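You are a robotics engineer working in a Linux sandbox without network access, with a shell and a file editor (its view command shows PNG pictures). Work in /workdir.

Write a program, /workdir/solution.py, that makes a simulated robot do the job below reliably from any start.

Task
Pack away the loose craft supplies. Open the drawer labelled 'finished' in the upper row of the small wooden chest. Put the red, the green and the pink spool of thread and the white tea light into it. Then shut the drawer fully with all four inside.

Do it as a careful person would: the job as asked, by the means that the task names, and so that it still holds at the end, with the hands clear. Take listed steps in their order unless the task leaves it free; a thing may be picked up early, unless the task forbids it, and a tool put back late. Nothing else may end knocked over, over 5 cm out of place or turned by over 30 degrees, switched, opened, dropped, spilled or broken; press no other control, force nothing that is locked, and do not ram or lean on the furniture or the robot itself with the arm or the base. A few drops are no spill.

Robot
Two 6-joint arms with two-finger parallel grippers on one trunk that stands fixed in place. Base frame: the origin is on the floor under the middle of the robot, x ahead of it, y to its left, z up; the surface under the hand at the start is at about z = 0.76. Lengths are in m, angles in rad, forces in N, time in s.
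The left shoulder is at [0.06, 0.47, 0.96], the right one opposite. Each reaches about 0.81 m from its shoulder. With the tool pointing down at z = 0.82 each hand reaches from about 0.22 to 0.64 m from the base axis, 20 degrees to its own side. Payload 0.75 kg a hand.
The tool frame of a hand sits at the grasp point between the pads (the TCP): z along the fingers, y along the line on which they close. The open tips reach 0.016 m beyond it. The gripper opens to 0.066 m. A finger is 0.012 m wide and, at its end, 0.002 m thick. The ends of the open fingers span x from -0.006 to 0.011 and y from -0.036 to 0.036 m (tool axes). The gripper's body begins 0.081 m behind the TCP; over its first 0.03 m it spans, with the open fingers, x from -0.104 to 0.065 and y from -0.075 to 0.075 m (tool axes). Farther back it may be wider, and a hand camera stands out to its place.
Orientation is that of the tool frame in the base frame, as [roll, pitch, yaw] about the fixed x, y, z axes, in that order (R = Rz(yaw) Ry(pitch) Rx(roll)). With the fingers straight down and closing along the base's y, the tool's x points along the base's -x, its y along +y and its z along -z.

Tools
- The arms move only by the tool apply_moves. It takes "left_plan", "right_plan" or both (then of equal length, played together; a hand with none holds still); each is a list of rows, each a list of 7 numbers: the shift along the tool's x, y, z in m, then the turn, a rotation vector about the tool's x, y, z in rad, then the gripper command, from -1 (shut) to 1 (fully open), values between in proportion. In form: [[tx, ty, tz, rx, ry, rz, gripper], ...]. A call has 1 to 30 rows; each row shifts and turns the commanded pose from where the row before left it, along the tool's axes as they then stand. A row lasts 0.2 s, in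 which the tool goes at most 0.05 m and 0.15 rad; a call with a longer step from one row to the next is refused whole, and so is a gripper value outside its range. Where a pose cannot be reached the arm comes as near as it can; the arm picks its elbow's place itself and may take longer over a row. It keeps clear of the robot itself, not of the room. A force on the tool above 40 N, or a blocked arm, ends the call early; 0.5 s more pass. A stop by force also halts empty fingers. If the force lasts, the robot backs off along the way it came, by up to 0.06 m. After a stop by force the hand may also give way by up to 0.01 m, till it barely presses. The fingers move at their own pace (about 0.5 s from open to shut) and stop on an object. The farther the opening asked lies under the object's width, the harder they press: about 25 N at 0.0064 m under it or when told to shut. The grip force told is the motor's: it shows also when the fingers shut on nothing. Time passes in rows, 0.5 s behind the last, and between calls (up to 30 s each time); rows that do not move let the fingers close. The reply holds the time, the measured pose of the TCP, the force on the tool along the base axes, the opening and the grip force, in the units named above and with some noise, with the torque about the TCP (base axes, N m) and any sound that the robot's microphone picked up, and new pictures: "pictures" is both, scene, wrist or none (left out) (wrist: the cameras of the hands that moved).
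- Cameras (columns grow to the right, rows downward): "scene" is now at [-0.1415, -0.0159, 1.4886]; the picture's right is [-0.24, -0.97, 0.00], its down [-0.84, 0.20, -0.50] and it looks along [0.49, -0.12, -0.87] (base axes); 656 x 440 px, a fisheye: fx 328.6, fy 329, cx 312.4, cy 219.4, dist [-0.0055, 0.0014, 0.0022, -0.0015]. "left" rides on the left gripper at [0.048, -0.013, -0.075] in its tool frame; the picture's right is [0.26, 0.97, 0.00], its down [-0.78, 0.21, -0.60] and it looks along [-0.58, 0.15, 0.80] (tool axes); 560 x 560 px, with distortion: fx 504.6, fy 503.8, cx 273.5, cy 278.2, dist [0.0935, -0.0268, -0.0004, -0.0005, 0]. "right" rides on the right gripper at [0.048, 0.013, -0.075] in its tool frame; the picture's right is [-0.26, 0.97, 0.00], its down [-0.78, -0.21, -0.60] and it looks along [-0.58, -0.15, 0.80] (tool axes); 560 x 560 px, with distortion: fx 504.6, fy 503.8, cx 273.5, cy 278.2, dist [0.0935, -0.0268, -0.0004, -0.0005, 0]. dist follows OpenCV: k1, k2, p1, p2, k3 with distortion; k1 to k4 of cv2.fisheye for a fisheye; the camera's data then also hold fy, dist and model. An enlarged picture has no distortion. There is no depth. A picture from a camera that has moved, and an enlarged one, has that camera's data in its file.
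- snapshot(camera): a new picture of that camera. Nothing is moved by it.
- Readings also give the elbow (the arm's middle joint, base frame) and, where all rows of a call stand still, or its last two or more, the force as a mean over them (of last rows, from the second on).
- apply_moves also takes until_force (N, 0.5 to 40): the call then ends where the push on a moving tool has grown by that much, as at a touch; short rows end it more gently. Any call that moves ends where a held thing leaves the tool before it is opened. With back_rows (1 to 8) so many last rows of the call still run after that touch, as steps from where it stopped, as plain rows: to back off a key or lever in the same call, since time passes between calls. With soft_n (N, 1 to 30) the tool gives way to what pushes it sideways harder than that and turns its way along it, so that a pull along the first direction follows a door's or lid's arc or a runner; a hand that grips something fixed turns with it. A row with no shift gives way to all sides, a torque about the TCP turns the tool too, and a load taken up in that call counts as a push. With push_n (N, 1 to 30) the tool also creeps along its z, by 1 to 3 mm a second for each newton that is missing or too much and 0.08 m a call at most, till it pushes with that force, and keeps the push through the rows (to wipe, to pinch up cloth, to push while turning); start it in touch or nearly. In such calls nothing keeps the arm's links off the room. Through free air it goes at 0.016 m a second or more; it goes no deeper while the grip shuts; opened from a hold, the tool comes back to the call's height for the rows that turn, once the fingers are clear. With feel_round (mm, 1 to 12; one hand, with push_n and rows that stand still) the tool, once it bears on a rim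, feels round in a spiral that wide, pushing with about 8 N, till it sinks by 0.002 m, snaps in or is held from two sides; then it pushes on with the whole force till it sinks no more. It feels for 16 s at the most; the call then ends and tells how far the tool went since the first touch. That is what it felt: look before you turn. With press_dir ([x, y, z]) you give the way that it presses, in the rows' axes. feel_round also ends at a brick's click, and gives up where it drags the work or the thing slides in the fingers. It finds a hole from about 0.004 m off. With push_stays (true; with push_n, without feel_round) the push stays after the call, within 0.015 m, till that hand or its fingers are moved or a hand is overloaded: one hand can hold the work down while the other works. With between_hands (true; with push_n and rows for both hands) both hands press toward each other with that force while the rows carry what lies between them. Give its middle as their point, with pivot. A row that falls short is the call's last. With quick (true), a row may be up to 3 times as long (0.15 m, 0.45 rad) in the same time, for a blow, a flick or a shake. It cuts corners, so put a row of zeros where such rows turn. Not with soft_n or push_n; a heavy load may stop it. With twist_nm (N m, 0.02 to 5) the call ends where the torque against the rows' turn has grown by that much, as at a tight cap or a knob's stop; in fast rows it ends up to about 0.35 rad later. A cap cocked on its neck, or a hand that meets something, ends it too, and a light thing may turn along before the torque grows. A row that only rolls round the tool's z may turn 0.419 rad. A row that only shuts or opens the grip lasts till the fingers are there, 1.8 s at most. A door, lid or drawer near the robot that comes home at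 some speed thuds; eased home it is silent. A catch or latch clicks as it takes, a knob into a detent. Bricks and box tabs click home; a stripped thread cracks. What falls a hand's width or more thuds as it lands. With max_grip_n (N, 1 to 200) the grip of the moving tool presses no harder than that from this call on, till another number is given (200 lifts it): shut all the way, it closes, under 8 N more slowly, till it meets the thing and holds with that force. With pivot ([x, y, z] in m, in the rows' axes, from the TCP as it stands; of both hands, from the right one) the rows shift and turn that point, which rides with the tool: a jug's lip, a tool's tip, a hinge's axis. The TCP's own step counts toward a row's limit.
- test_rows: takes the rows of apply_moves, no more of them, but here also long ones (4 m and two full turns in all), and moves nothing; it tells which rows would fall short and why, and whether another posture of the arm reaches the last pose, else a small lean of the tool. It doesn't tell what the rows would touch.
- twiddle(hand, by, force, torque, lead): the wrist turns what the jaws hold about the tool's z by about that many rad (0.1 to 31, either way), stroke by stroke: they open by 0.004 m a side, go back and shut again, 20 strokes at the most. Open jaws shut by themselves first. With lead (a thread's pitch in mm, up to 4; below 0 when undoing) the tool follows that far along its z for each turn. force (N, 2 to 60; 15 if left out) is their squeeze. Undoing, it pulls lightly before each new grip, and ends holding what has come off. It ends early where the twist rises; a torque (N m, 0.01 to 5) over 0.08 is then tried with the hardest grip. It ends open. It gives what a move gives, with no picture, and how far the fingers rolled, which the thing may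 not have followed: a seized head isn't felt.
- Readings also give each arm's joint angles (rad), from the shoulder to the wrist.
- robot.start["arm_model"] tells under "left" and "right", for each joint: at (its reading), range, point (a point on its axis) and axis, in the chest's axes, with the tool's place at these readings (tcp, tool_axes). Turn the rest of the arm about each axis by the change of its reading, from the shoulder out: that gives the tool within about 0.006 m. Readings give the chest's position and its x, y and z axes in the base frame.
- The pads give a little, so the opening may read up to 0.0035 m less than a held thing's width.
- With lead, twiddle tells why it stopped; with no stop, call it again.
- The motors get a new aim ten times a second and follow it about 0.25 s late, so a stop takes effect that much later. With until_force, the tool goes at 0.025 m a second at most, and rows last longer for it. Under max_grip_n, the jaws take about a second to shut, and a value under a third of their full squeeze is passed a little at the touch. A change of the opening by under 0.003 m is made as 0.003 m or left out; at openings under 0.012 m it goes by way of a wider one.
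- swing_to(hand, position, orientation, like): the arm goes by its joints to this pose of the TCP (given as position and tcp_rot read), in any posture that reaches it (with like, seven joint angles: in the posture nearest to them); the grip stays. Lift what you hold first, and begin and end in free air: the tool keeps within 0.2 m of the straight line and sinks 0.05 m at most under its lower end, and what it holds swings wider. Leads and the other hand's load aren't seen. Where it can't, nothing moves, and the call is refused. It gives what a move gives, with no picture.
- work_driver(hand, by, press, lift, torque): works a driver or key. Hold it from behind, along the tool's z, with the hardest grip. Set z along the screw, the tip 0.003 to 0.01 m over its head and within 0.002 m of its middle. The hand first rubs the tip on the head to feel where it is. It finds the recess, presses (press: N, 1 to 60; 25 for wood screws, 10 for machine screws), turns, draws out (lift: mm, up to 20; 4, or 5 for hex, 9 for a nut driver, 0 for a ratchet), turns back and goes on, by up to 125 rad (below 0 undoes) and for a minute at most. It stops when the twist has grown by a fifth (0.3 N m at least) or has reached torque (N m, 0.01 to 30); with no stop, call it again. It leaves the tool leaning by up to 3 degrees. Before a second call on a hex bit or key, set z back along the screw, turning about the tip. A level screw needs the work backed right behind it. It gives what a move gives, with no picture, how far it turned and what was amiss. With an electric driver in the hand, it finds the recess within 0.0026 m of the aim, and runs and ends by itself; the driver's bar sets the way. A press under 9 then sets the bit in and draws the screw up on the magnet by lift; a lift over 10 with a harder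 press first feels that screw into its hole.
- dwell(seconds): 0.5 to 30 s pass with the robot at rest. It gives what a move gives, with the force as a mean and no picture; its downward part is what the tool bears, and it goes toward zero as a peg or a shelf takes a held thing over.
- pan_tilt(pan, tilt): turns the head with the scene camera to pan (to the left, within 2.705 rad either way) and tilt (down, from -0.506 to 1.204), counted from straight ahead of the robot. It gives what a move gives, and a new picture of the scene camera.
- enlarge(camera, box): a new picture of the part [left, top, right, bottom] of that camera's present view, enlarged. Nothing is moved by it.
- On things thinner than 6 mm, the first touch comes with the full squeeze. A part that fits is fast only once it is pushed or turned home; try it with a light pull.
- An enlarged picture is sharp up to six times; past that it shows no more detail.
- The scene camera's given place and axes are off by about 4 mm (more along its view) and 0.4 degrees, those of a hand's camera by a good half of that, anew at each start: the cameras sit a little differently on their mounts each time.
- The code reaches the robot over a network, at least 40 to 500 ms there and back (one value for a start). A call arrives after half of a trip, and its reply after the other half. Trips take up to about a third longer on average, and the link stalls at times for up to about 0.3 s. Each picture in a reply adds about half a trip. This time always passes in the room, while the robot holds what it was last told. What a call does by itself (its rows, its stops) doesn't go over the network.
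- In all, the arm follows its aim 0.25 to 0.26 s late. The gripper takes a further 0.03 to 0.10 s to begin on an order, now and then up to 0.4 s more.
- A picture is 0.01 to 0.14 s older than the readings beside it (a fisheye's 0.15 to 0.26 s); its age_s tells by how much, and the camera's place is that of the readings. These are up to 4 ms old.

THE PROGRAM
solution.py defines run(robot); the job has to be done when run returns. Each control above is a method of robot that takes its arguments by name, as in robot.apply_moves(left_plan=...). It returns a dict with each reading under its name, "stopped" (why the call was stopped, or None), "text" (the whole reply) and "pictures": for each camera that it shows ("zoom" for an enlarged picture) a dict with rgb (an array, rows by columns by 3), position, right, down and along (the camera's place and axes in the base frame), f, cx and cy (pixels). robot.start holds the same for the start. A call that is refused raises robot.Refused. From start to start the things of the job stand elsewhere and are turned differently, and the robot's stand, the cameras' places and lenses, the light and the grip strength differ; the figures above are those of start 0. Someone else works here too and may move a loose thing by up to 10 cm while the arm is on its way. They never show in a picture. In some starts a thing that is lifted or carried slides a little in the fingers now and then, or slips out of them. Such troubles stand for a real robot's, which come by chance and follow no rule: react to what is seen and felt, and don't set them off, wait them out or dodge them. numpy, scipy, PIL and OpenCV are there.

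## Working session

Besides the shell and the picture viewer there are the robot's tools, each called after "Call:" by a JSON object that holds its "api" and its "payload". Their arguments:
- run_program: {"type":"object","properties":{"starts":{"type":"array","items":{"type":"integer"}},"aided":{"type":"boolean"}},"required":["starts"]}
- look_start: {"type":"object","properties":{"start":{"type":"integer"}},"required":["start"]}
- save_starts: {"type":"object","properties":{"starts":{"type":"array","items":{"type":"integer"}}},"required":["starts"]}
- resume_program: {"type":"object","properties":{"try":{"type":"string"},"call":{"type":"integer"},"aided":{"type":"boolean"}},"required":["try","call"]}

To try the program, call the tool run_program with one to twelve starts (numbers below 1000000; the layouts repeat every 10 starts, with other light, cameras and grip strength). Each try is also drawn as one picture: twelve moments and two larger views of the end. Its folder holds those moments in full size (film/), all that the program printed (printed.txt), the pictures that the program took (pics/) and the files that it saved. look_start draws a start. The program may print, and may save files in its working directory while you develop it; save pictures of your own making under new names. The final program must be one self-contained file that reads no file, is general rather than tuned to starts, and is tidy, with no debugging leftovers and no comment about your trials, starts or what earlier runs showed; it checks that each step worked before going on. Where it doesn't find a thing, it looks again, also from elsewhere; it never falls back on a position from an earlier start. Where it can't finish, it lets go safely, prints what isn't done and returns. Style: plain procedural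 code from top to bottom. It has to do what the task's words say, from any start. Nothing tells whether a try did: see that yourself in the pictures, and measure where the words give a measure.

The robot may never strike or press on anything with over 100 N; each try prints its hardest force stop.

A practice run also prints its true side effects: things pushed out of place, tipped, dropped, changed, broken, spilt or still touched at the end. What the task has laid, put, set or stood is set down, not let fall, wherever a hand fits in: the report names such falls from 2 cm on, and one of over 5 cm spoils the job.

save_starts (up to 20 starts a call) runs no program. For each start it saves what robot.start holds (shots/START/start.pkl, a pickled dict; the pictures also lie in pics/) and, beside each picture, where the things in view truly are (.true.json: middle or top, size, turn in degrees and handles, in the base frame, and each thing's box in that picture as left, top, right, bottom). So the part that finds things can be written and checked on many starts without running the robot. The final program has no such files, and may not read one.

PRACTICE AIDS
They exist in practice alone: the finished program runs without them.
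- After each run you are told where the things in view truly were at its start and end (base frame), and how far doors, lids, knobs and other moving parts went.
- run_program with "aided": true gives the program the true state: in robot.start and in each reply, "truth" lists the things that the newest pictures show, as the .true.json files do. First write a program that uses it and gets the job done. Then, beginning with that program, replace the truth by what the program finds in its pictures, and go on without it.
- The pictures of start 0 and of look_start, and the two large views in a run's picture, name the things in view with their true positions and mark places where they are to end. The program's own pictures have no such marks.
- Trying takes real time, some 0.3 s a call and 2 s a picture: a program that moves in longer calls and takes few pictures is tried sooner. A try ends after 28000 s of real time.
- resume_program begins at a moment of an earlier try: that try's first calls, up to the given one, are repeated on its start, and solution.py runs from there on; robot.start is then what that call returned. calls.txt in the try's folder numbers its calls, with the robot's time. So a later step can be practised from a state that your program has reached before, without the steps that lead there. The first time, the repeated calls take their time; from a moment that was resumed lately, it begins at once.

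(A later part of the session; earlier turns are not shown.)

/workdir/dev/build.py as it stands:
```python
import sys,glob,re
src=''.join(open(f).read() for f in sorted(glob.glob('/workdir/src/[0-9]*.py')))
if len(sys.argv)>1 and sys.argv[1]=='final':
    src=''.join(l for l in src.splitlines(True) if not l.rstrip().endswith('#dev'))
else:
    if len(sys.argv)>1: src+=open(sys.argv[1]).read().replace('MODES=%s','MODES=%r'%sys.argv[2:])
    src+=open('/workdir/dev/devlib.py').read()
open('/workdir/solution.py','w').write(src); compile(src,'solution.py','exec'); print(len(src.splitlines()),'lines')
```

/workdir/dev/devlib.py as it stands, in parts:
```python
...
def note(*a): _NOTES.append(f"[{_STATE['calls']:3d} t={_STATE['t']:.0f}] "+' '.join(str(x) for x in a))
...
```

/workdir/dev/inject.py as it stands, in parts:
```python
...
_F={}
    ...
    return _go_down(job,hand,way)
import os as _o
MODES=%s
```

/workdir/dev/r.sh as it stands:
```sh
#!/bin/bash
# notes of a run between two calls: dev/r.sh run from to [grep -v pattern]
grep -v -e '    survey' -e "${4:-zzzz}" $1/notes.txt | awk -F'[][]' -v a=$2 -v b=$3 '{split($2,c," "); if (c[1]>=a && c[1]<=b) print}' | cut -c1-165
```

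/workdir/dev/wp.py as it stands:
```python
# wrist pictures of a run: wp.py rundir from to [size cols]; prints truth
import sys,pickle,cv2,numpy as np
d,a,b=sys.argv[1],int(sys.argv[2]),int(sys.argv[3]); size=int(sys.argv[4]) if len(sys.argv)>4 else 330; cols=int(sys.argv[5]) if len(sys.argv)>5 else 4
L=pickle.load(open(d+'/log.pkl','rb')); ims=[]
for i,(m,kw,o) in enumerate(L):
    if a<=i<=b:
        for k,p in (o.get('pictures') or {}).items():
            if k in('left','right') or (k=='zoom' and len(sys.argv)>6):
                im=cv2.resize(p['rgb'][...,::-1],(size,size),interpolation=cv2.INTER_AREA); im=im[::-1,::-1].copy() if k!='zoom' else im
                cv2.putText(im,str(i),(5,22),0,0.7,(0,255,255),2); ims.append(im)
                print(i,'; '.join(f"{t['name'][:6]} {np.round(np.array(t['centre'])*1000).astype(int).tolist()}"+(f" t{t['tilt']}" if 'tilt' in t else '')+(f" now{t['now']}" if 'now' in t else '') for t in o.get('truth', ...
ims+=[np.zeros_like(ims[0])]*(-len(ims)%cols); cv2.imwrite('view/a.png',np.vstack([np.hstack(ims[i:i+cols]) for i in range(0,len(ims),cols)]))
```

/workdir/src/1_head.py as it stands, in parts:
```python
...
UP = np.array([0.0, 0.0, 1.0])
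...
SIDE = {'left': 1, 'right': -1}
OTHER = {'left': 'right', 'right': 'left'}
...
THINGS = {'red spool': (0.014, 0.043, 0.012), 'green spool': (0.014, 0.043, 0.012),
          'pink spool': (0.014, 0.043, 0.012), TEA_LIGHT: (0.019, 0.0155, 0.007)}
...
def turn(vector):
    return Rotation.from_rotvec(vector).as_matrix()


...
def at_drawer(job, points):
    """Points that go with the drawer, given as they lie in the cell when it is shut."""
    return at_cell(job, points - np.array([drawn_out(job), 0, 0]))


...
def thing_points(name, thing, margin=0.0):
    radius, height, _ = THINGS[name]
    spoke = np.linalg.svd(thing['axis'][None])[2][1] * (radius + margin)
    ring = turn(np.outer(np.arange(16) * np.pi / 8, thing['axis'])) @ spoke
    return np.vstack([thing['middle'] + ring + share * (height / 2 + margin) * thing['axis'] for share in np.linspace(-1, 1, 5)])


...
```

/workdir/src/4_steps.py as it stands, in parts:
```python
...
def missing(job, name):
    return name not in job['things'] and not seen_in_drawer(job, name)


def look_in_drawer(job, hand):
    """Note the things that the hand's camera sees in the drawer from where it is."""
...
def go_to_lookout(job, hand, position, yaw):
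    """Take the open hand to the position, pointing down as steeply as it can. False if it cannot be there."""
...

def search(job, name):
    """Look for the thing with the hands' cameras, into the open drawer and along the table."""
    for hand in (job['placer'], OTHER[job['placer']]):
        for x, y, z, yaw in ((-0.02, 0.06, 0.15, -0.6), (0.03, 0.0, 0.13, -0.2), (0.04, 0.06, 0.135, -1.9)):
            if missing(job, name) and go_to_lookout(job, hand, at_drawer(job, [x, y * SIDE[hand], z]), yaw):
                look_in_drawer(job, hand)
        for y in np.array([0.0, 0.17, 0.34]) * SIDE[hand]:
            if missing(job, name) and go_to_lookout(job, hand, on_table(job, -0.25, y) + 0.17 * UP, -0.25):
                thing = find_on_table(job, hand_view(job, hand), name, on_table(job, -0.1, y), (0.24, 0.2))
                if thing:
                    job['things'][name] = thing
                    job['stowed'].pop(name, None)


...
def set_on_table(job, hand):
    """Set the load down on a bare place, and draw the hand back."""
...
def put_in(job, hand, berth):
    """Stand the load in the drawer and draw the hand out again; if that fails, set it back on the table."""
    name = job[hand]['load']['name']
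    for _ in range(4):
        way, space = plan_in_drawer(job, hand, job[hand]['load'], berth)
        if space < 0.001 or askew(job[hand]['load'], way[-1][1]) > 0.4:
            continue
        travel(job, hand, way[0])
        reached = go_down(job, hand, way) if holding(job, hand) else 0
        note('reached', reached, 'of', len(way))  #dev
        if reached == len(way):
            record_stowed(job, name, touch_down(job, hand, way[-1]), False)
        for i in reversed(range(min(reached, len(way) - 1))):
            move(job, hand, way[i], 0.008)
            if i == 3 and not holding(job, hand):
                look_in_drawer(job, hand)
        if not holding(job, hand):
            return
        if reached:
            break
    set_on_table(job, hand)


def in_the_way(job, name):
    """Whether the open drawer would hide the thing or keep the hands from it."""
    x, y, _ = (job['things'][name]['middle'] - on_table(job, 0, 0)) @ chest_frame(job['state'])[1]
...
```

```bash
cd /workdir; dev/r.sh runs/022_start521 153 166 'front\|match' | head -30; echo; dev/r.sh runs/022_start502 43 54 'front' | head -20; grep 'survey red' runs/022_start502/notes.txt | cut -c1-80 | uniq -f4 | head
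```

```text
[153 t=328]    move l [ 0.427 -0.085  0.937] err [-0.1  0.5 -0.3] rot 0.2 F 29 gap 0.0241 q5 1.026
[154 t=330]    move l [ 0.449 -0.029  1.017] err [1.4 0.8 0.1] rot 0.7 F 8 gap 0.0241 q5 1.168
[155 t=333]    move l [0.522 0.058 0.984] err [-0.4  0.9  2.1] rot 0.9 F 29 gap 0.0241 q5 1.307
[156 t=334]    move l [0.522 0.058 0.984] err [ 0.5  0.1 -1.6] rot 0.4 F 30 gap 0.0241 q5 1.337
[157 t=336]   truth load green err [ 0.4 -0.2  0.7] [-0.6 -0.2 -0.4] tilt 3 true 2
[157 t=336] load False [ 7.2 -0.  16.5] [ 1.2  0.3 -2.8] swing -0.03 28 0.97 0.0241
[158 t=337]    move l [0.522 0.058 0.972] err [-0.3  0.6  0.1] rot 0.4 F 33 gap 0.0241 q5 1.292
[159 t=339]    move l [0.523 0.058 0.96 ] err [ 1.4 -2.3  9.7] rot 1.2 F 19 gap 0.0241 q5 1.248
[160 t=340]    move l [0.523 0.058 0.96 ] err [ 0.5  0.2 -9.3] rot 0.8 F 4 gap 0.0241 q5 1.248
[161 t=342]    move l [0.523 0.058 0.96 ] err [-1.3  1.6 -5.9] rot 1.1 F 10 gap 0.0241 q5 1.26
[161 t=342] reached 2 of 7
[162 t=343]    move l [0.522 0.058 0.972] err [-0.5 -2.3  7.4] rot 0.7 F 9 gap 0.0241 q5 1.288
[163 t=345]    move l [0.522 0.058 0.984] err [ 1.7  0.2 -2. ] rot 0.3 F 30 gap 0.0241 q5 1.319
[164 t=348]    move l [0.444 0.064 1.023] err [ 0.8  0.4 -3.1] rot 0.3 F 24 gap 0.0241 q5 1.197
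[165 t=350]    move l [0.396 0.025 1.009] err [-3.5 -1.   0.3] rot 0.1 F 22 gap 0.0241 q5 1.068
[166 t=353]    move l [0.353 0.024 0.924] err [2.8 2.7 1.2] rot 0.1 F 20 gap 0.0241 q5 1.234

[ 43 t=86]    move l [ 0.331 -0.032  0.855] err [ 6.3  5.9 -5.3] rot 1.8 F 16 gap 0.0519 q5 0.693
[ 44 t=88]   match red s [ 0.4152 -0.0599  0.7819] az1.00 36 1.00 f1.00 (15 0.42)
[ 44 t=88]   truth sight red s err [ 1.9 -0.8 -1.1]  tilt 0 true 0
[ 45 t=90]    move l [ 0.381 -0.046  0.825] err [-0.5 -2.2  0.1] rot 0.4 F 19 gap 0.0519 q5 0.623
[ 46 t=91]    move l [ 0.381 -0.046  0.825] err [ 0.3 -0.7 -0.7] rot 0.3 F 21 gap 0.0519 q5 0.623
[ 47 t=92] not where expected red spool 1 None
[ 49 t=96]    move l [ 0.331 -0.032  0.855] err [ 1.1  0.6 -1.1] rot 0.3 F 19 gap 0.0519 q5 0.681
[ 50 t=102]    move l [0.3  0.45 1.12] err [ 1.3  0.8 -3.3] rot 1.6 F 13 gap 0.0519 q5 1.67
[ 52 t=102]   way red s [ 0.127 -0.005  0.    -0.006  0.799  0.043] [ 0.09 -0.    0.08  0.01  0.54  0.03] [18 17 15 14 13 12 11 11  9  7]
[ 52 t=102]   way green [ 0.127 -0.005  0.     0.008  0.793  0.054] [ 0.09 -0.01  0.07  0.07  0.56  0.05] [17 16 14 13 12 11 11  9  7]
[ 54 t=111]    move l [ 0.325 -0.074  0.848] err [ 4.3  5.2 -8.6] rot 1.6 F 16 gap 0.0519 q5 0.538
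[  9 t=6]     survey red s [ 0.4099 -0.0637  0.7821] az1.00 36 1.00 f0.88 (20 0.
[ 21 t=36]     survey red s [ 0.4138 -0.0596  0.7841] az1.00 36 1.00 f0.90 (21 0
[ 41 t=77]     survey red s [ 0.413  -0.0597  0.7837] az1.00 36 1.00 f0.91 (21 0
[ 52 t=102]     survey red s [ 0.5004 -0.0354  0.7838] az1.00 36 1.00 f0.95 (23 
[ 94 t=176]     survey red s [ 0.5014 -0.0354  0.7834] az1.00 36 1.00 f0.92 (23 
[134 t=241]     survey red s [ 0.5004 -0.0354  0.7838] az1.00 36 1.00 f0.95 (23 
[154 t=279]     survey red s [ 0.5015 -0.0354  0.7834] az1.00 36 1.00 f0.92 (23 
[210 t=384]     survey red s [ 0.5011 -0.0357  0.7831] az1.00 36 1.00 f0.92 (23 
[212 t=384]     survey red s [ 0.5    -0.0356  0.7835] az1.00 36 1.00 f0.95 (23 
[214 t=384]     survey red s [ 0.5001 -0.0357  0.7835] az1.00 36 1.00 f0.95 (23 
```

```bash
cd /workdir; grep -e ' way ' -e 'in drawer \[' -e reached -e touch -e fetch runs/022_start503/notes.txt | cut -c1-200 | head -50; python3 dev/wp.py runs/022_start503 150 340 260 6 | cut -c1-170 | awk 'NR%3==0' | tail -15
```

```text
[ 21 t=37] fetch green spool left [ 0.465 -0.007  0.803]
[ 36 t=68] touch [-0.9  0.1  0.2]
[ 62 t=126]   way red s [ 0.127 -0.005  0.    -0.006  0.795  0.042] [ 0.09 -0.    0.07 -0.01  0.56 -0.04] [17 16 15 14 12 11 11  8  7]
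[ 71 t=148] fetch red spool right [ 0.478 -0.085  0.803]
[ 86 t=176] touch [0.4 1.5 2. ]
[ 92 t=187]   way red s [ 0.127 -0.005  0.     0.013  0.785  0.049] [ 0.09 -0.    0.07  0.06  0.57  0.14] [17 16 15 14 12 11 11  8  7]
[102 t=211]   way red s [ 0.127 -0.005  0.    -0.008  0.819  0.044] [ 0.09 -0.01  0.08  0.04  0.61 -0.02] [18 17 16 14 13 12 11 11  8  7]
[124 t=245] reached 10 of 10
[125 t=246] touch [ 0.1 -0.2  0.4]
[133 t=258] in drawer [('red s', [0.128, -0.004, 0.036], 1.0, True)]
[139 t=268]   way green [0.095 0.009 0.    0.122 0.46  0.013] [0.09 0.01 0.07 0.14 0.45 0.07] [17 16 15 14 12 11  7]
[149 t=292]   way green [ 0.094  0.007  0.001 -0.092  0.448  0.005] [ 0.09  0.01  0.07 -0.1   0.46 -0.02] [17 16 15 14 12 11  7]
[164 t=315] reached 7 of 7
[166 t=318] touch [1.3 0.1 0.7]
[171 t=324] in drawer [('red s', [0.128, -0.004, 0.036], 1.0, True), ('green', [0.094, 0.007, 0.036], 1.0, True)]
[177 t=334]   way pink  [ 0.08  -0.033  0.    -1.434  0.47  -0.087] [ 0.06 -0.02  0.07 -1.42  0.49 -0.03] [17 16 15 14 10  9  5]
[187 t=356]   way pink  [ 0.08  -0.032  0.    -1.48   0.467 -0.122] [ 0.07 -0.02  0.07 -1.45  0.46 -0.04] [17 16 15 14 10 10  6]
[203 t=382] reached 7 of 7
[204 t=383] touch [0.5 0.2 1.2]
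[209 t=389] in drawer [('red s', [0.128, -0.004, 0.036], 1.0, True), ('green', [0.094, 0.007, 0.036], 1.0, True), ('pink ', [0.08, -0.032, 0.039], 1.0, False)]
[218 t=409] in drawer [('red s', [0.128, -0.004, 0.036], 1.0, True), ('green', [0.044, 0.023, 0.036], 1.0, True), ('pink ', [0.08, -0.032, 0.036], 1.0, True)]
[218 t=409]   way white [ 0.095  0.011  0.    -0.101  0.549  0.086] [0.08 0.01 0.07 0.07 0.3  0.12] [17 16 15  9  3 -3 -3]
[218 t=409]   way white [ 0.045  0.021  0.004  0.039  0.282 -0.208] [ 0.04  0.01  0.08  0.05  0.43 -0.19] [18 16 15  5  4  2  1]
[218 t=409]   way white [ 0.047  0.023  0.001 -1.624  0.14   0.086] [ 0.05  0.02  0.07 -1.69  0.17 -0.03] [17 16  9  5  3  3  2]
[228 t=428]   way white [ 0.047  0.022  0.    -1.583  0.138  0.09 ] [ 0.05  0.02  0.07 -1.56  0.18 -0.01] [17 16  8  5  3  3  2]
[240 t=447] reached 3 of 7
[249 t=464] touch [ 0.4 -1.4 -0. ]
[255 t=476]   way white [ 0.097  0.009  0.001 -0.085  0.464  0.092] [ 0.08  0.01  0.07 -0.09  0.26  0.15] [17 16 15 10  4  0 -3]
[255 t=476]   way white [0.049 0.018 0.002 0.076 0.228 0.09 ] [ 0.04  0.02  0.07  0.    0.39 -0.19] [17 16 13  5  3  0 -3]
[255 t=476]   way white [ 0.047  0.023  0.001 -1.554  0.121  0.081] [ 0.05  0.02  0.07 -1.53  0.18  0.  ] [17 16  8  5  3  3  1]
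[255 t=476]   way white [0.079 0.012 0.022 0.062 0.38  0.032] [0.08 0.01 0.07 0.02 0.3  0.09] [17 16 13  7  4]
[266 t=499]   way white [ 0.063 -0.004  0.018 -0.403  0.403 -0.02 ] [ 0.06  0.    0.08 -0.46  0.32 -0.15] [18 17 15  6  1  1]
[266 t=499]   way white [ 0.062 -0.004  0.021 -0.368  0.353  0.086] [ 0.06  0.    0.07 -0.44  0.26  0.02] [17 16  8  1  1]
[266 t=499]   way white [ 0.062 -0.004  0.018 -0.372  0.378  0.07 ] [ 0.04 -0.02  0.08 -0.36  0.25  0.09] [18 17 15  9  3  1]
[266 t=499]   way white [ 0.079  0.011  0.021 -0.002  0.382  0.049] [ 0.08  0.01  0.07 -0.04  0.29  0.12] [17 16 13  8  3]
[275 t=514] reached 3 of 5
[285 t=532] touch [ 0.1  1.  -0.9]
[291 t=545]   way white [ 0.097  0.007  0.    -0.252  0.502  0.137] [ 0.08  0.01  0.07 -0.25  0.33 -0.01] [17 16 15  9  4 -1 -2]
[291 t=545]   way white [ 0.047  0.022  0.003  0.059  0.302 -0.194] [ 0.04  0.01  0.08  0.05  0.4  -0.16] [18 16 14  5  4  2  0]
[291 t=545]   way white [ 0.049  0.023  0.002 -1.493  0.103  0.065] [ 0.05  0.02  0.07 -1.48  0.18  0.02] [17 16  9  5  4  3  0]
[291 t=545]   way white [0.078 0.011 0.02  0.136 0.341 0.11 ] [0.08 0.01 0.07 0.14 0.21 0.21] [17 16 13  6  3]
[301 t=567]   way white [ 0.079  0.011  0.023 -0.004  0.368  0.053] [0.08 0.01 0.07 0.01 0.24 0.17] [17 16 15  9  4]
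[314 t=589] reached 5 of 5
[316 t=591] touch [ 0.1  0.6 -1.8]
[319 t=595] in drawer [('red s', [0.128, -0.004, 0.036], 1.0, True), ('green', [0.044, 0.023, 0.036], 1.0, True), ('pink ', [0.08, -0.032, 0.036], 1.0, True), ('white', [0.082, 0.012, 0.021], 1.0, Tru
171 finish [492, 57, 891] now0.12; thread [560, 52, 893] t0; thread [528, 65, 893] t0; thread [288, 278, 781] t0; tea li [355, 135, 772] t0; findin [639, 185, 860] t0
184 finish [492, 57, 891] now0.12; thread [560, 52, 893] t0; thread [528, 65, 893] t0; thread [288, 278, 781] t0; tea li [355, 135, 772] t0; findin [639, 185, 860] t0
201 finish [492, 57, 891] now0.12; thread [560, 52, 893] t0; thread [528, 65, 893] t0; thread [513, 29, 905] t6; tea li [355, 135, 772] t0; findin [639, 185, 860] t0
221 finish [492, 57, 891] now0.12; thread [560, 52, 893] t0; thread [479, 82, 893] t0; thread [514, 27, 893] t0; tea li [355, 135, 772] t0; findin [639, 185, 860] t0
228 finish [492, 57, 891] now0.12; thread [560, 52, 893] t0; thread [479, 82, 893] t0; thread [514, 27, 893] t0; tea li [352, 136, 801] t0; findin [639, 185, 860] t0
258 finish [492, 57, 891] now0.12; thread [560, 52, 893] t0; thread [479, 85, 893] t0; thread [514, 27, 893] t0; tea li [396, 205, 772] t0; findin [639, 185, 860] t0
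266 finish [492, 57, 891] now0.12; thread [560, 52, 893] t0; thread [479, 85, 893] t0; thread [514, 27, 893] t0; tea li [392, 212, 799] t1; findin [639, 185, 860] t0
282 finish [492, 57, 891] now0.12; thread [560, 52, 893] t0; thread [479, 85, 893] t0; thread [514, 27, 893] t0; tea li [393, 149, 798] t1; findin [639, 185, 860] t0
298 finish [492, 57, 891] now0.12; thread [560, 52, 893] t0; thread [479, 85, 893] t0; thread [514, 27, 893] t0; tea li [394, 148, 772] t0; findin [639, 185, 860] t0
313 finish [492, 57, 891] now0.12; thread [560, 52, 893] t0; thread [479, 85, 893] t0; thread [514, 27, 893] t0; tea li [525, 72, 918] t8; findin [639, 185, 860] t0
331 finish [492, 57, 891] now0.12; thread [560, 52, 893] t0; thread [479, 85, 893] t0; thread [515, 22, 893] t0; tea li [517, 68, 884] t0; findin [639, 185, 860] t0
```

View /workdir/view/a.png

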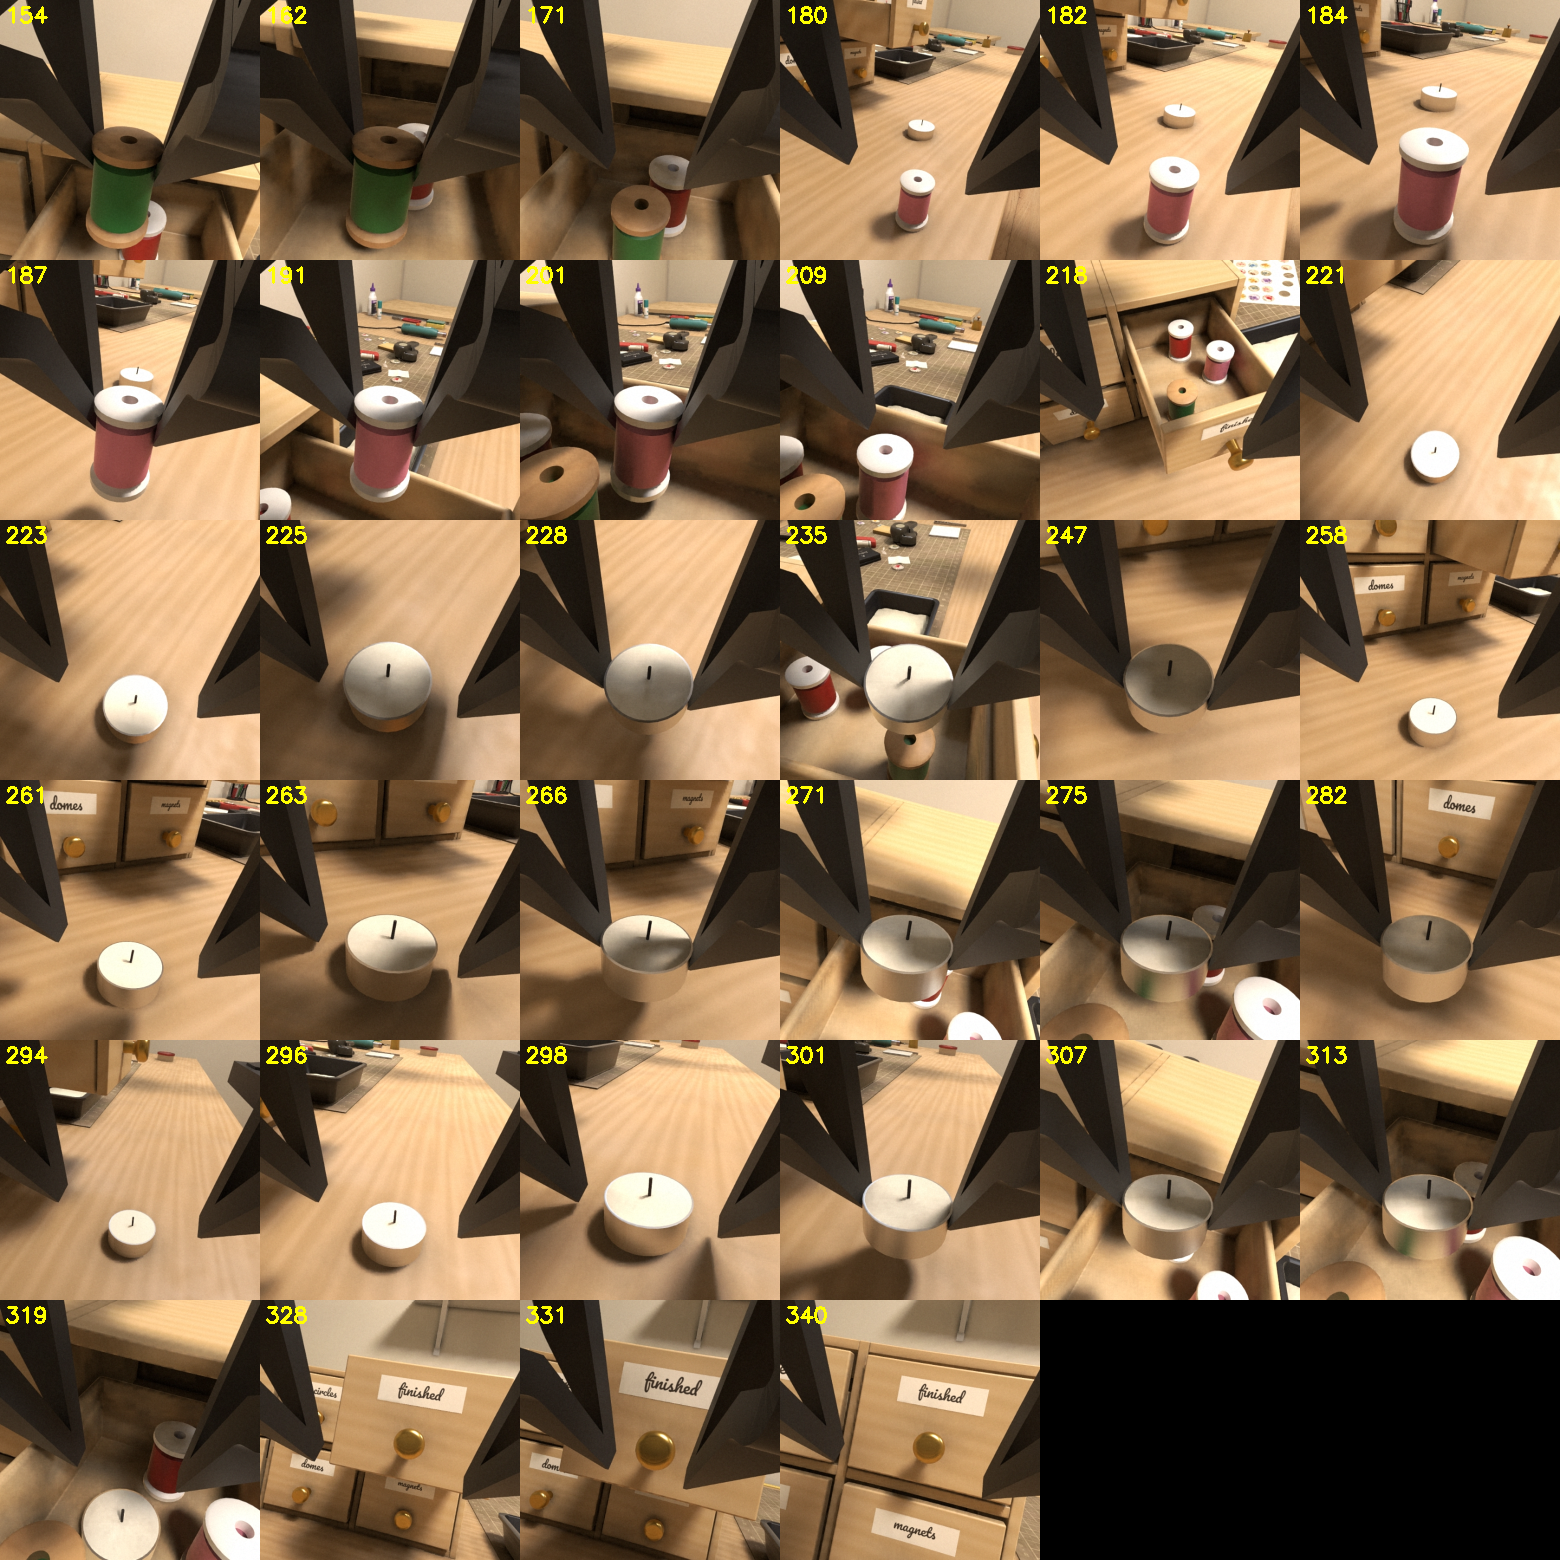

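```bash
cd /workdir; dev/r.sh runs/022_start503 203 218 'front\|match\|way\|truth' | head -40; python3 - <<'EOF'
import pickle,numpy as np
L=pickle.load(open('runs/022_start503/log.pkl','rb'))
for i in range(204,220):
    print(i,L[i][0],round(L[i][2]['time'],1),[(t['centre'],t['yaw'],t['tilt']) for t in L[i][2].get('truth',[]) if t['name']=='thread spool' and 0.06<t['centre'][1]<0.1])
EOF
```

```text
[203 t=382]    move l [0.513 0.022 0.917] err [ 0.6 -0.2 -0.3] rot 0.1 F 33 gap 0.0248 q5 1.03
[203 t=382] reached 7 of 7
[204 t=383]    move l [0.513 0.022 0.914] err [0.5 0.2 2.2] rot 0.4 F 31 gap 0.0248 q5 1.019
[204 t=383] touch [0.5 0.2 1.2]
[206 t=386]    move l [0.511 0.026 0.927] err [-1.2  1.6 -0.5] rot 0.4 F 17 gap 0.0336 q5 1.03
[207 t=387]    move l [0.511 0.027 0.938] err [-0.1 -0.1 -0. ] rot 0.3 F 23 gap 0.0336 q5 1.07
[208 t=388]    move l [0.501 0.03  0.95 ] err [ 1.3  0.4 -0.7] rot 0.3 F 29 gap 0.0336 q5 1.185
[209 t=389] in drawer [('red s', [0.128, -0.004, 0.036], 1.0, True), ('green', [0.094, 0.007, 0.036], 1.0, True), ('pink ', [0.08, -0.032, 0.039], 1.0, False)]
[210 t=391]    move l [0.5   0.031 0.962] err [-0.5  0.8 -1. ] rot 0.1 F 7 gap 0.0336 q5 1.208
[211 t=392]    move l [0.5   0.031 0.974] err [ 0.8 -0.3 -0.6] rot 0.3 F 31 gap 0.0336 q5 1.264
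[212 t=394]    move l [0.5   0.031 0.986] err [-0.7 -1.1  3.4] rot 0.4 F 32 gap 0.0336 q5 1.312
[213 t=400]    move l [0.3  0.45 1.12] err [-0.8  1.7 -6.8] rot 0.9 F 9 gap 0.0336 q5 1.662
[217 t=408]    move l [0.416 0.115 1.007] err [-1.1 -3.1 -3.2] rot 0.6 F 25 gap 0.0658 q5 1.63
[218 t=409] in drawer [('red s', [0.128, -0.004, 0.036], 1.0, True), ('green', [0.044, 0.023, 0.036], 1.0, True), ('pink ', [0.08, -0.032, 0.036], 1.0, True)]
204 apply_moves 382.9 [([0.528, 0.065, 0.893], 57.0, 0)]
205 apply_moves 384.2 [([0.528, 0.065, 0.893], 57.0, 0)]
206 apply_moves 385.6 [([0.528, 0.065, 0.893], 57.0, 0)]
207 apply_moves 386.9 [([0.528, 0.065, 0.893], 57.0, 0)]
208 apply_moves 388.3 [([0.528, 0.065, 0.893], 57.0, 0)]
209 apply_moves 389.3 [([0.528, 0.065, 0.893], 57.0, 0)]
210 apply_moves 391.0 [([0.479, 0.082, 0.893], 57.0, 0)]
211 apply_moves 392.4 [([0.479, 0.082, 0.893], 57.0, 0)]
212 apply_moves 393.9 [([0.479, 0.082, 0.893], 57.0, 0)]
213 apply_moves 400.2 [([0.479, 0.082, 0.893], 57.0, 0)]Traceback (most recent call last):
  File "<stdin>", line 4, in <module>
KeyError: 'time'
```

```bash
cd /workdir; python3 - <<'EOF'
def sub(f,a,b,n=1):
    s=open(f).read(); assert s.count(a)==n,(f,a,s.count(a)); open(f,'w').write(s.replace(a,b))
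H,V,P,S='src/1_head.py','src/2_vision.py','src/3_plan.py','src/4_steps.py'
sub(H,'''    ring = turn(np.outer(np.arange(16) * np.pi / 8, thing['axis'])) @ spoke
    return np.vstack([thing['middle'] + ring + share''','''    disc = np.vstack([turn(np.outer(np.arange(16) * np.pi / 8, thing['axis'])) @ spoke, np.zeros(3)])
    return np.vstack([thing['middle'] + disc + share''')
sub(S,'''def search(job, name):
    """Look for the thing with the hands' cameras, into the open drawer and along the table."""
    for hand in (job['placer'], OTHER[job['placer']]):
        for x, y, z, yaw in ((-0.02, 0.06, 0.15, -0.6), (0.03, 0.0, 0.13, -0.2), (0.04, 0.06, 0.135, -1.9)):
            if missing(job, name) and go_to_lookout(job, hand, at_drawer(job, [x, y * SIDE[hand], z]), yaw):
                look_in_drawer(job, hand)
''','''def inspect_drawer(job, hand, names):
    """Look into the open drawer from several sides, till none of these things is missing."""
    for x, y, z, yaw in ((-0.02, 0.06, 0.15, -0.6), (0.03, 0.0, 0.13, -0.2), (0.04, 0.06, 0.135, -1.9)):
        if any(missing(job, name) for name in names) and go_to_lookout(job, hand, at_drawer(job, [x, y * SIDE[hand], z]), yaw):
            look_in_drawer(job, hand)


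def search(job, name):
    """Look for the thing with the hands' cameras, into the open drawer and along the table."""
    for hand in (job['placer'], OTHER[job['placer']]):
        inspect_drawer(job, hand, [name])
''')
sub(S,'''    """Stand the load in the drawer and draw the hand out again; if that fails, set it back on the table."""
''','''    """Stand the load in the drawer and draw the hand out again.

    If that fails, set the load back on the table and look how the things in the drawer stand now.
    """
''')
sub(S,'''        if reached:
            break
    set_on_table(job, hand)
''','''        if reached:
            break
    set_on_table(job, hand)
    for thing in job['stowed'].values():
        thing['seen'] = False
    inspect_drawer(job, hand, list(job['stowed']))
''')
EOF
grep -h 'in drawer \[' runs/022_*/notes.txt | awk '{n=gsub(/True/,"T"); m=gsub(/False/,"F"); c[n" seen "m" unseen"]++} END{for(k in c) print k,c[k]}'; grep -c 'in drawer \[' runs/022_*/notes.txt | tr '\n' ' '
python3 - <<'EOF'
# when did things jump?
import pickle,glob,numpy as np
for d in sorted(glob.glob('runs/022_*')+glob.glob('runs/021_*')+glob.glob('runs/020_*')+glob.glob('runs/01[478]_*')):
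    L=pickle.load(open(d+'/log.pkl','rb')); prev=None; out=[]
    for i,(m,kw,o) in enumerate(L):
        T=[t for t in o.get('truth',[]) if t['name'] in('thread spool','tea light')]
        if prev:
            for t in T:
                for p in prev:
                    dist=np.linalg.norm(np.subtract(t['centre'],p['centre']))
                    if p['name']==t['name'] and p['yaw']==t['yaw'] and abs(p['centre'][2]-t['centre'][2])<0.0015 and 0.02<dist<0.12 and not any(np.allclose(q['centre'],p['centre'],atol=0.004) for q in T) and not (t['centre'][2]>0.85 and abs(t['centre'][1]-p['centre'][1])<0.004):
                        h=min(('left','right'),key=lambda h:np.linalg.norm(np.subtract(o.get(h+'_position',[9,9,9]),p['centre'])))
                        out.append(f"{i} t={o.get('time')} z{t['centre'][2]} d={dist:.3f} hand {np.linalg.norm(np.subtract(o.get(h+'_position',[9,9,9]),p['centre'])):.2f}")
        if T: prev=T
    if out: print(d[5:],out)
EOF
```

```text
3 seen 0 unseen 12
4 seen 0 unseen 12
1 seen 0 unseen 12
2 seen 1 unseen 4
2 seen 0 unseen 12
3 seen 1 unseen 1
runs/022_start500/notes.txt:4 runs/022_start501/notes.txt:5 runs/022_start502/notes.txt:5 runs/022_start503/notes.txt:5 runs/022_start504/notes.txt:4 runs/022_start505/notes.txt:4 runs/022_start506/notes.txt:4 runs/022_start507/notes.txt:4 runs/022_start508/notes.txt:4 runs/022_start509/notes.txt:4 runs/022_start518/notes.txt:5 runs/022_start521/notes.txt:5 018_start300 ['268 t=503.1 z0.893 d=0.067 hand 0.05', '269 t=505.8 z0.893 d=0.056 hand 0.10', '269 t=505.8 z0.893 d=0.034 hand 0.14']
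020_start345 ['142 t=219.7 z0.774 d=0.096 hand 0.24']
021_start357 ['82 t=166.3 z0.774 d=0.063 hand 0.36']
022_start501 ['254 t=445.5 z0.772 d=0.059 hand 0.05']
022_start503 ['210 t=391.0 z0.893 d=0.052 hand 0.08']
```

```bash
cd /workdir; python3 - <<'EOF'
s=open('dev/inject.py').read()
s=s.replace("import os as _o\n",'''_choose=choose_berth
def choose_berth(job,hand,name):
    if _F['mode']=='stale' and 'victim' not in _F: _F['victim']=str(_F['rng'].choice(list(THINGS)[:3]))
    b=_choose(job,hand,name)
    if _F['mode']=='stale' and name==_F['victim'] and 'fake' not in _F:
        _F['fake']=b; x,y=_F['rng'].uniform(0.045,0.08),_F['rng'].uniform(-0.015,0.015)
        b=(x,y,0.0,0.0,b[4] if b[4]<0.6 else 0.45,0.0); note('ALERT stale',name[:5],round(x,3),round(y,3))
    return b
_record=record_stowed
def record_stowed(job,name,thing,seen):
    _record(job,name,thing,seen)
    if _F['mode']=='stale' and name==_F.get('victim') and not _F.get('over'):
        job['stowed'][name].update(middle=np.array([*_F['fake'][:2],0.036]),axis=UP,seen=True)
_inspect=inspect_drawer
def inspect_drawer(job,hand,names):
    if _F['mode']=='stale' and _F.get('victim') in names and missing(job,_F['victim']): _F['over']=True; note('ALERT inspect')
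    return _inspect(job,hand,names)
import os as _o
''')
open('dev/inject.py','w').write(s)
EOF
python3 dev/build.py dev/inject.py stale
```

```text
1617 lines
```

Call:
{"api": "run_program", "payload": {"starts": [510,512,514,515,516,517,519,524], "aided": true}}

```text
start 510: the program ran to its end; ended at 577 s after 303 calls; force stops 0; side effects: none; picture: runs/023_start510/film.png
truly, at the start (base frame, m): finished drawer middle [0.612, 0.006, 0.891], slid to 0.0005 (shut 0.0, open 0.12); thread spool middle [0.309, -0.06, 0.781], turned -96.0 degrees; thread spool middle [0.354, -0.112, 0.781], turned -109.0 degrees; thread spool middle [0.374, 0.179, 0.781], turned 6.0 degrees; tea light middle [0.457, 0.264, 0.772], turned -61.0 degrees
truly, at the end (base frame, m): finished drawer middle [0.611, 0.007, 0.891], slid to -0.0 (shut 0.0, open 0.12); rings drawer middle [0.611, 0.263, 0.891], slid to 0.0014 (shut 0.0, open 0.12)
truly, parts that move: finished drawer slides from 0 (shut) to 120 (open) mm: 0.5 at the start, -0 to 120 on the way, -0 at the end; rings drawer slides from 0 (shut) to 120 (open) mm: 1.4 at the start, 1.4 to 1.4 on the way, 1.4 at the end; circles drawer slides from 0 (shut) to 120 (open) mm: 1 at the start, 1 to 1 on the way, 1 at the end; domes drawer slides from 0 (shut) to 120 (open) mm: 0 at the start, 0 to 0 on the way, 0 at the end; caps drawer slides from 0 (shut) to 120 (open) mm: 0.2 at the start, 0.2 to 0.2 on the way, 0.2 at the end; magnets drawer slides from 0 (shut) to 120 (open) mm: 0.1 at the start, 0.1 to 0.3 on the way, 0.3 at the end
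Done: the three spools and the tea light are in the drawer, and it is shut.

start 512: the program ran to its end; ended at 933 s after 427 calls; force stops 0; side effects: none; picture: runs/023_start512/film.png
truly, at the start (base frame, m): finished drawer middle [0.612, 0.056, 0.891], slid to 0.0005 (shut 0.0, open 0.12); thread spool middle [0.41, -0.063, 0.781], turned 70.0 degrees; thread spool middle [0.4, -0.123, 0.781], turned 76.0 degrees; thread spool middle [0.429, 0.23, 0.781], turned -131.0 degrees; tea light middle [0.389, 0.084, 0.772], turned -12.0 degrees; circles drawer middle [0.611, 0.184, 0.891], slid to 0.001 (shut 0.0, open 0.12); rings drawer middle [0.61, 0.312, 0.891], slid to 0.0014 (shut 0.0, open 0.12)
truly, at the end (base frame, m): finished drawer middle [0.612, 0.056, 0.891], slid to -0.0 (shut 0.0, open 0.12); thread spool middle [0.648, 0.067, 0.893], turned 122.0 degrees; rings drawer middle [0.61, 0.312, 0.891], slid to 0.0014 (shut 0.0, open 0.12)
truly, parts that move: finished drawer slides from 0 (shut) to 120 (open) mm: 0.5 at the start, -0 to 120 on the way, -0 at the end; circles drawer slides from 0 (shut) to 120 (open) mm: 1 at the start, 1 to 1 on the way, 1 at the end; rings drawer slides from 0 (shut) to 120 (open) mm: 1.4 at the start, 1.4 to 1.4 on the way, 1.4 at the end; domes drawer slides from 0 (shut) to 120 (open) mm: 0 at the start, 0 to 0 on the way, 0 at the end; caps drawer slides from 0 (shut) to 120 (open) mm: 0.2 at the start, 0.2 to 0.2 on the way, 0.2 at the end; magnets drawer slides from 0 (shut) to 120 (open) mm: 0.1 at the start, 0.1 to 0.1 on the way, 0.1 at the end
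Trouble: there is no free place for the white tea light.
Not finished. Not in the drawer: white tea light

start 514: the program ran to its end; ended at 386 s after 244 calls; force stops 0; side effects: none; picture: runs/023_start514/film.png
truly, at the start (base frame, m): finished drawer middle [0.612, 0.056, 0.891], slid to 0.0005 (shut 0.0, open 0.12); thread spool middle [0.415, 0.012, 0.781], turned 109.0 degrees; thread spool middle [0.337, -0.133, 0.781], turned -171.0 degrees; thread spool middle [0.391, 0.265, 0.781], turned -79.0 degrees; tea light middle [0.337, 0.243, 0.772], turned 170.0 degrees; circles drawer middle [0.611, 0.184, 0.891], slid to 0.001 (shut 0.0, open 0.12)
truly, at the end (base frame, m): finished drawer middle [0.612, 0.056, 0.891], slid to -0.0 (shut 0.0, open 0.12); thread spool middle [0.65, 0.065, 0.893], turned -98.0 degrees; thread spool middle [0.634, 0.027, 0.893], turned -150.0 degrees; rings drawer middle [0.61, 0.312, 0.891], slid to 0.0014 (shut 0.0, open 0.12)
truly, parts that move: finished drawer slides from 0 (shut) to 120 (open) mm: 0.5 at the start, -0 to 120 on the way, -0 at the end; circles drawer slides from 0 (shut) to 120 (open) mm: 1 at the start, 1 to 1 on the way, 1 at the end; rings drawer slides from 0 (shut) to 120 (open) mm: 1.4 at the start, 1.4 to 1.4 on the way, 1.4 at the end; domes drawer slides from 0 (shut) to 120 (open) mm: 0 at the start, 0 to 0 on the way, 0 at the end; magnets drawer slides from 0 (shut) to 120 (open) mm: 0.1 at the start, 0.1 to 0.1 on the way, 0.1 at the end; caps drawer slides from 0 (shut) to 120 (open) mm: 0.2 at the start, 0.2 to 0.2 on the way, 0.2 at the end
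Done: the three spools and the tea light are in the drawer, and it is shut.

start 515: the program ran to its end; ended at 592 s after 344 calls; force stops 0; side effects: none; picture: runs/023_start515/film.png
truly, at the start (base frame, m): finished drawer middle [0.612, 0.056, 0.891], slid to 0.0005 (shut 0.0, open 0.12); thread spool middle [0.4, -0.056, 0.781], turned -47.0 degrees; thread spool middle [0.322, -0.132, 0.781], turned 141.0 degrees; thread spool middle [0.302, 0.185, 0.781], turned -115.0 degrees; tea light middle [0.379, 0.174, 0.772], turned -87.0 degrees
truly, at the end (base frame, m): finished drawer middle [0.612, 0.056, 0.891], slid to -0.0 (shut 0.0, open 0.12); rings drawer middle [0.61, 0.312, 0.891], slid to 0.0014 (shut 0.0, open 0.12)
truly, parts that move: finished drawer slides from 0 (shut) to 120 (open) mm: 0.5 at the start, -0 to 120 on the way, -0 at the end; rings drawer slides from 0 (shut) to 120 (open) mm: 1.4 at the start, 1.4 to 1.4 on the way, 1.4 at the end; circles drawer slides from 0 (shut) to 120 (open) mm: 1 at the start, 1 to 1 on the way, 1 at the end; domes drawer slides from 0 (shut) to 120 (open) mm: 0 at the start, 0 to 0 on the way, 0 at the end; caps drawer slides from 0 (shut) to 120 (open) mm: 0.2 at the start, 0.2 to 0.2 on the way, 0.2 at the end; magnets drawer slides from 0 (shut) to 120 (open) mm: 0.1 at the start, 0.1 to 0.1 on the way, 0.1 at the end
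Done: the three spools and the tea light are in the drawer, and it is shut.

start 516: the program ran to its end; ended at 556 s after 333 calls; force stops 0; side effects: none; picture: runs/023_start516/film.png
truly, at the start (base frame, m): finished drawer middle [0.612, 0.106, 0.891], slid to 0.0005 (shut 0.0, open 0.12); thread spool middle [0.387, -0.121, 0.781], turned -133.0 degrees; thread spool middle [0.358, 0.094, 0.781], turned 15.0 degrees; thread spool middle [0.449, 0.416, 0.781], turned 76.0 degrees; tea light middle [0.496, 0.262, 0.772], turned -65.0 degrees
truly, at the end (base frame, m): finished drawer middle [0.612, 0.106, 0.891], slid to -0.0 (shut 0.0, open 0.12); thread spool middle [0.609, 0.128, 0.893], turned 15.0 degrees; tea light middle [0.633, 0.08, 0.884], turned -149.0 degrees; rings drawer middle [0.61, 0.362, 0.891], slid to 0.0014 (shut 0.0, open 0.12); circles drawer middle [0.611, 0.234, 0.891], slid to 0.001 (shut 0.0, open 0.12)
truly, parts that move: finished drawer slides from 0 (shut) to 120 (open) mm: 0.5 at the start, -0 to 120 on the way, -0 at the end; rings drawer slides from 0 (shut) to 120 (open) mm: 1.4 at the start, 1.4 to 1.4 on the way, 1.4 at the end; circles drawer slides from 0 (shut) to 120 (open) mm: 1 at the start, 1 to 1 on the way, 1 at the end; domes drawer slides from 0 (shut) to 120 (open) mm: 0 at the start, 0 to 0 on the way, 0 at the end; caps drawer slides from 0 (shut) to 120 (open) mm: 0.2 at the start, 0.2 to 0.2 on the way, 0.2 at the end; magnets drawer slides from 0 (shut) to 120 (open) mm: 0.1 at the start, 0.1 to 0.1 on the way, 0.1 at the end
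Done: the three spools and the tea light are in the drawer, and it is shut.

start 517: the program ran to its end; ended at 457 s after 279 calls; force stops 0; side effects: none; picture: runs/023_start517/film.png
truly, at the start (base frame, m): finished drawer middle [0.612, 0.056, 0.891], slid to 0.0005 (shut 0.0, open 0.12); thread spool middle [0.368, -0.184, 0.781], turned -145.0 degrees; thread spool middle [0.366, -0.005, 0.781], turned 149.0 degrees; thread spool middle [0.415, 0.344, 0.781], turned -60.0 degrees; tea light middle [0.457, 0.1, 0.772], turned -164.0 degrees; circles drawer middle [0.611, 0.184, 0.891], slid to 0.001 (shut 0.0, open 0.12)
truly, at the end (base frame, m): finished drawer middle [0.612, 0.056, 0.891], slid to -0.0 (shut 0.0, open 0.12); thread spool middle [0.645, 0.066, 0.893], turned -168.0 degrees; rings drawer middle [0.61, 0.312, 0.891], slid to 0.0014 (shut 0.0, open 0.12)
truly, parts that move: finished drawer slides from 0 (shut) to 120 (open) mm: 0.5 at the start, 0 to 120 on the way, -0 at the end; circles drawer slides from 0 (shut) to 120 (open) mm: 1 at the start, 1 to 1 on the way, 1 at the end; rings drawer slides from 0 (shut) to 120 (open) mm: 1.4 at the start, 1.4 to 1.4 on the way, 1.4 at the end; domes drawer slides from 0 (shut) to 120 (open) mm: 0 at the start, 0 to 0 on the way, 0 at the end; caps drawer slides from 0 (shut) to 120 (open) mm: 0.2 at the start, 0.2 to 0.2 on the way, 0.2 at the end; magnets drawer slides from 0 (shut) to 120 (open) mm: 0.1 at the start, 0.1 to 0.1 on the way, 0.1 at the end
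Done: the three spools and the tea light are in the drawer, and it is shut.

start 519: the program ran to its end; ended at 466 s after 265 calls; force stops 0; side effects: none; picture: runs/023_start519/film.png
truly, at the start (base frame, m): finished drawer middle [0.612, 0.006, 0.891], slid to 0.0005 (shut 0.0, open 0.12); thread spool middle [0.315, -0.08, 0.781], turned -91.0 degrees; thread spool middle [0.366, -0.266, 0.781], turned 40.0 degrees; thread spool middle [0.322, 0.24, 0.781], turned 158.0 degrees; tea light middle [0.356, 0.005, 0.772], turned 70.0 degrees
truly, at the end (base frame, m): finished drawer middle [0.611, 0.007, 0.891], slid to -0.0 (shut 0.0, open 0.12); thread spool middle [0.646, 0.014, 0.893], turned 112.0 degrees; rings drawer middle [0.61, 0.263, 0.891], slid to 0.0014 (shut 0.0, open 0.12)
truly, parts that move: finished drawer slides from 0 (shut) to 120 (open) mm: 0.5 at the start, -0 to 120 on the way, -0 at the end; rings drawer slides from 0 (shut) to 120 (open) mm: 1.4 at the start, 1.4 to 1.4 on the way, 1.4 at the end; circles drawer slides from 0 (shut) to 120 (open) mm: 1 at the start, 1 to 1 on the way, 1 at the end; domes drawer slides from 0 (shut) to 120 (open) mm: 0 at the start, 0 to 0 on the way, 0 at the end; caps drawer slides from 0 (shut) to 120 (open) mm: 0.2 at the start, 0.2 to 0.2 on the way, 0.2 at the end; magnets drawer slides from 0 (shut) to 120 (open) mm: 0.1 at the start, 0.1 to 0.1 on the way, 0.1 at the end
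Done: the three spools and the tea light are in the drawer, and it is shut.

start 524: the program ran to its end; ended at 352 s after 226 calls; force stops 0; side effects: none; picture: runs/023_start524/film.png
truly, at the start (base frame, m): finished drawer middle [0.612, 0.056, 0.891], slid to 0.0005 (shut 0.0, open 0.12); thread spool middle [0.415, 0.012, 0.781], turned 109.0 degrees; thread spool middle [0.337, -0.133, 0.781], turned -171.0 degrees; thread spool middle [0.391, 0.265, 0.781], turned -79.0 degrees; tea light middle [0.337, 0.243, 0.772], turned 170.0 degrees; circles drawer middle [0.611, 0.184, 0.891], slid to 0.001 (shut 0.0, open 0.12)
truly, at the end (base frame, m): finished drawer middle [0.612, 0.056, 0.891], slid to -0.0 (shut 0.0, open 0.12); thread spool middle [0.651, 0.069, 0.893], turned -98.0 degrees; rings drawer middle [0.61, 0.312, 0.891], slid to 0.0014 (shut 0.0, open 0.12)
truly, parts that move: finished drawer slides from 0 (shut) to 120 (open) mm: 0.5 at the start, -0 to 120 on the way, -0 at the end; circles drawer slides from 0 (shut) to 120 (open) mm: 1 at the start, 1 to 1 on the way, 1 at the end; rings drawer slides from 0 (shut) to 120 (open) mm: 1.4 at the start, 1.4 to 1.4 on the way, 1.4 at the end; domes drawer slides from 0 (shut) to 120 (open) mm: 0 at the start, 0 to 0 on the way, 0 at the end; caps drawer slides from 0 (shut) to 120 (open) mm: 0.2 at the start, 0.2 to 0.2 on the way, 0.2 at the end; magnets drawer slides from 0 (shut) to 120 (open) mm: 0.1 at the start, 0.1 to 0.1 on the way, 0.1 at the end
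Done: the three spools and the tea light are in the drawer, and it is shut.
```

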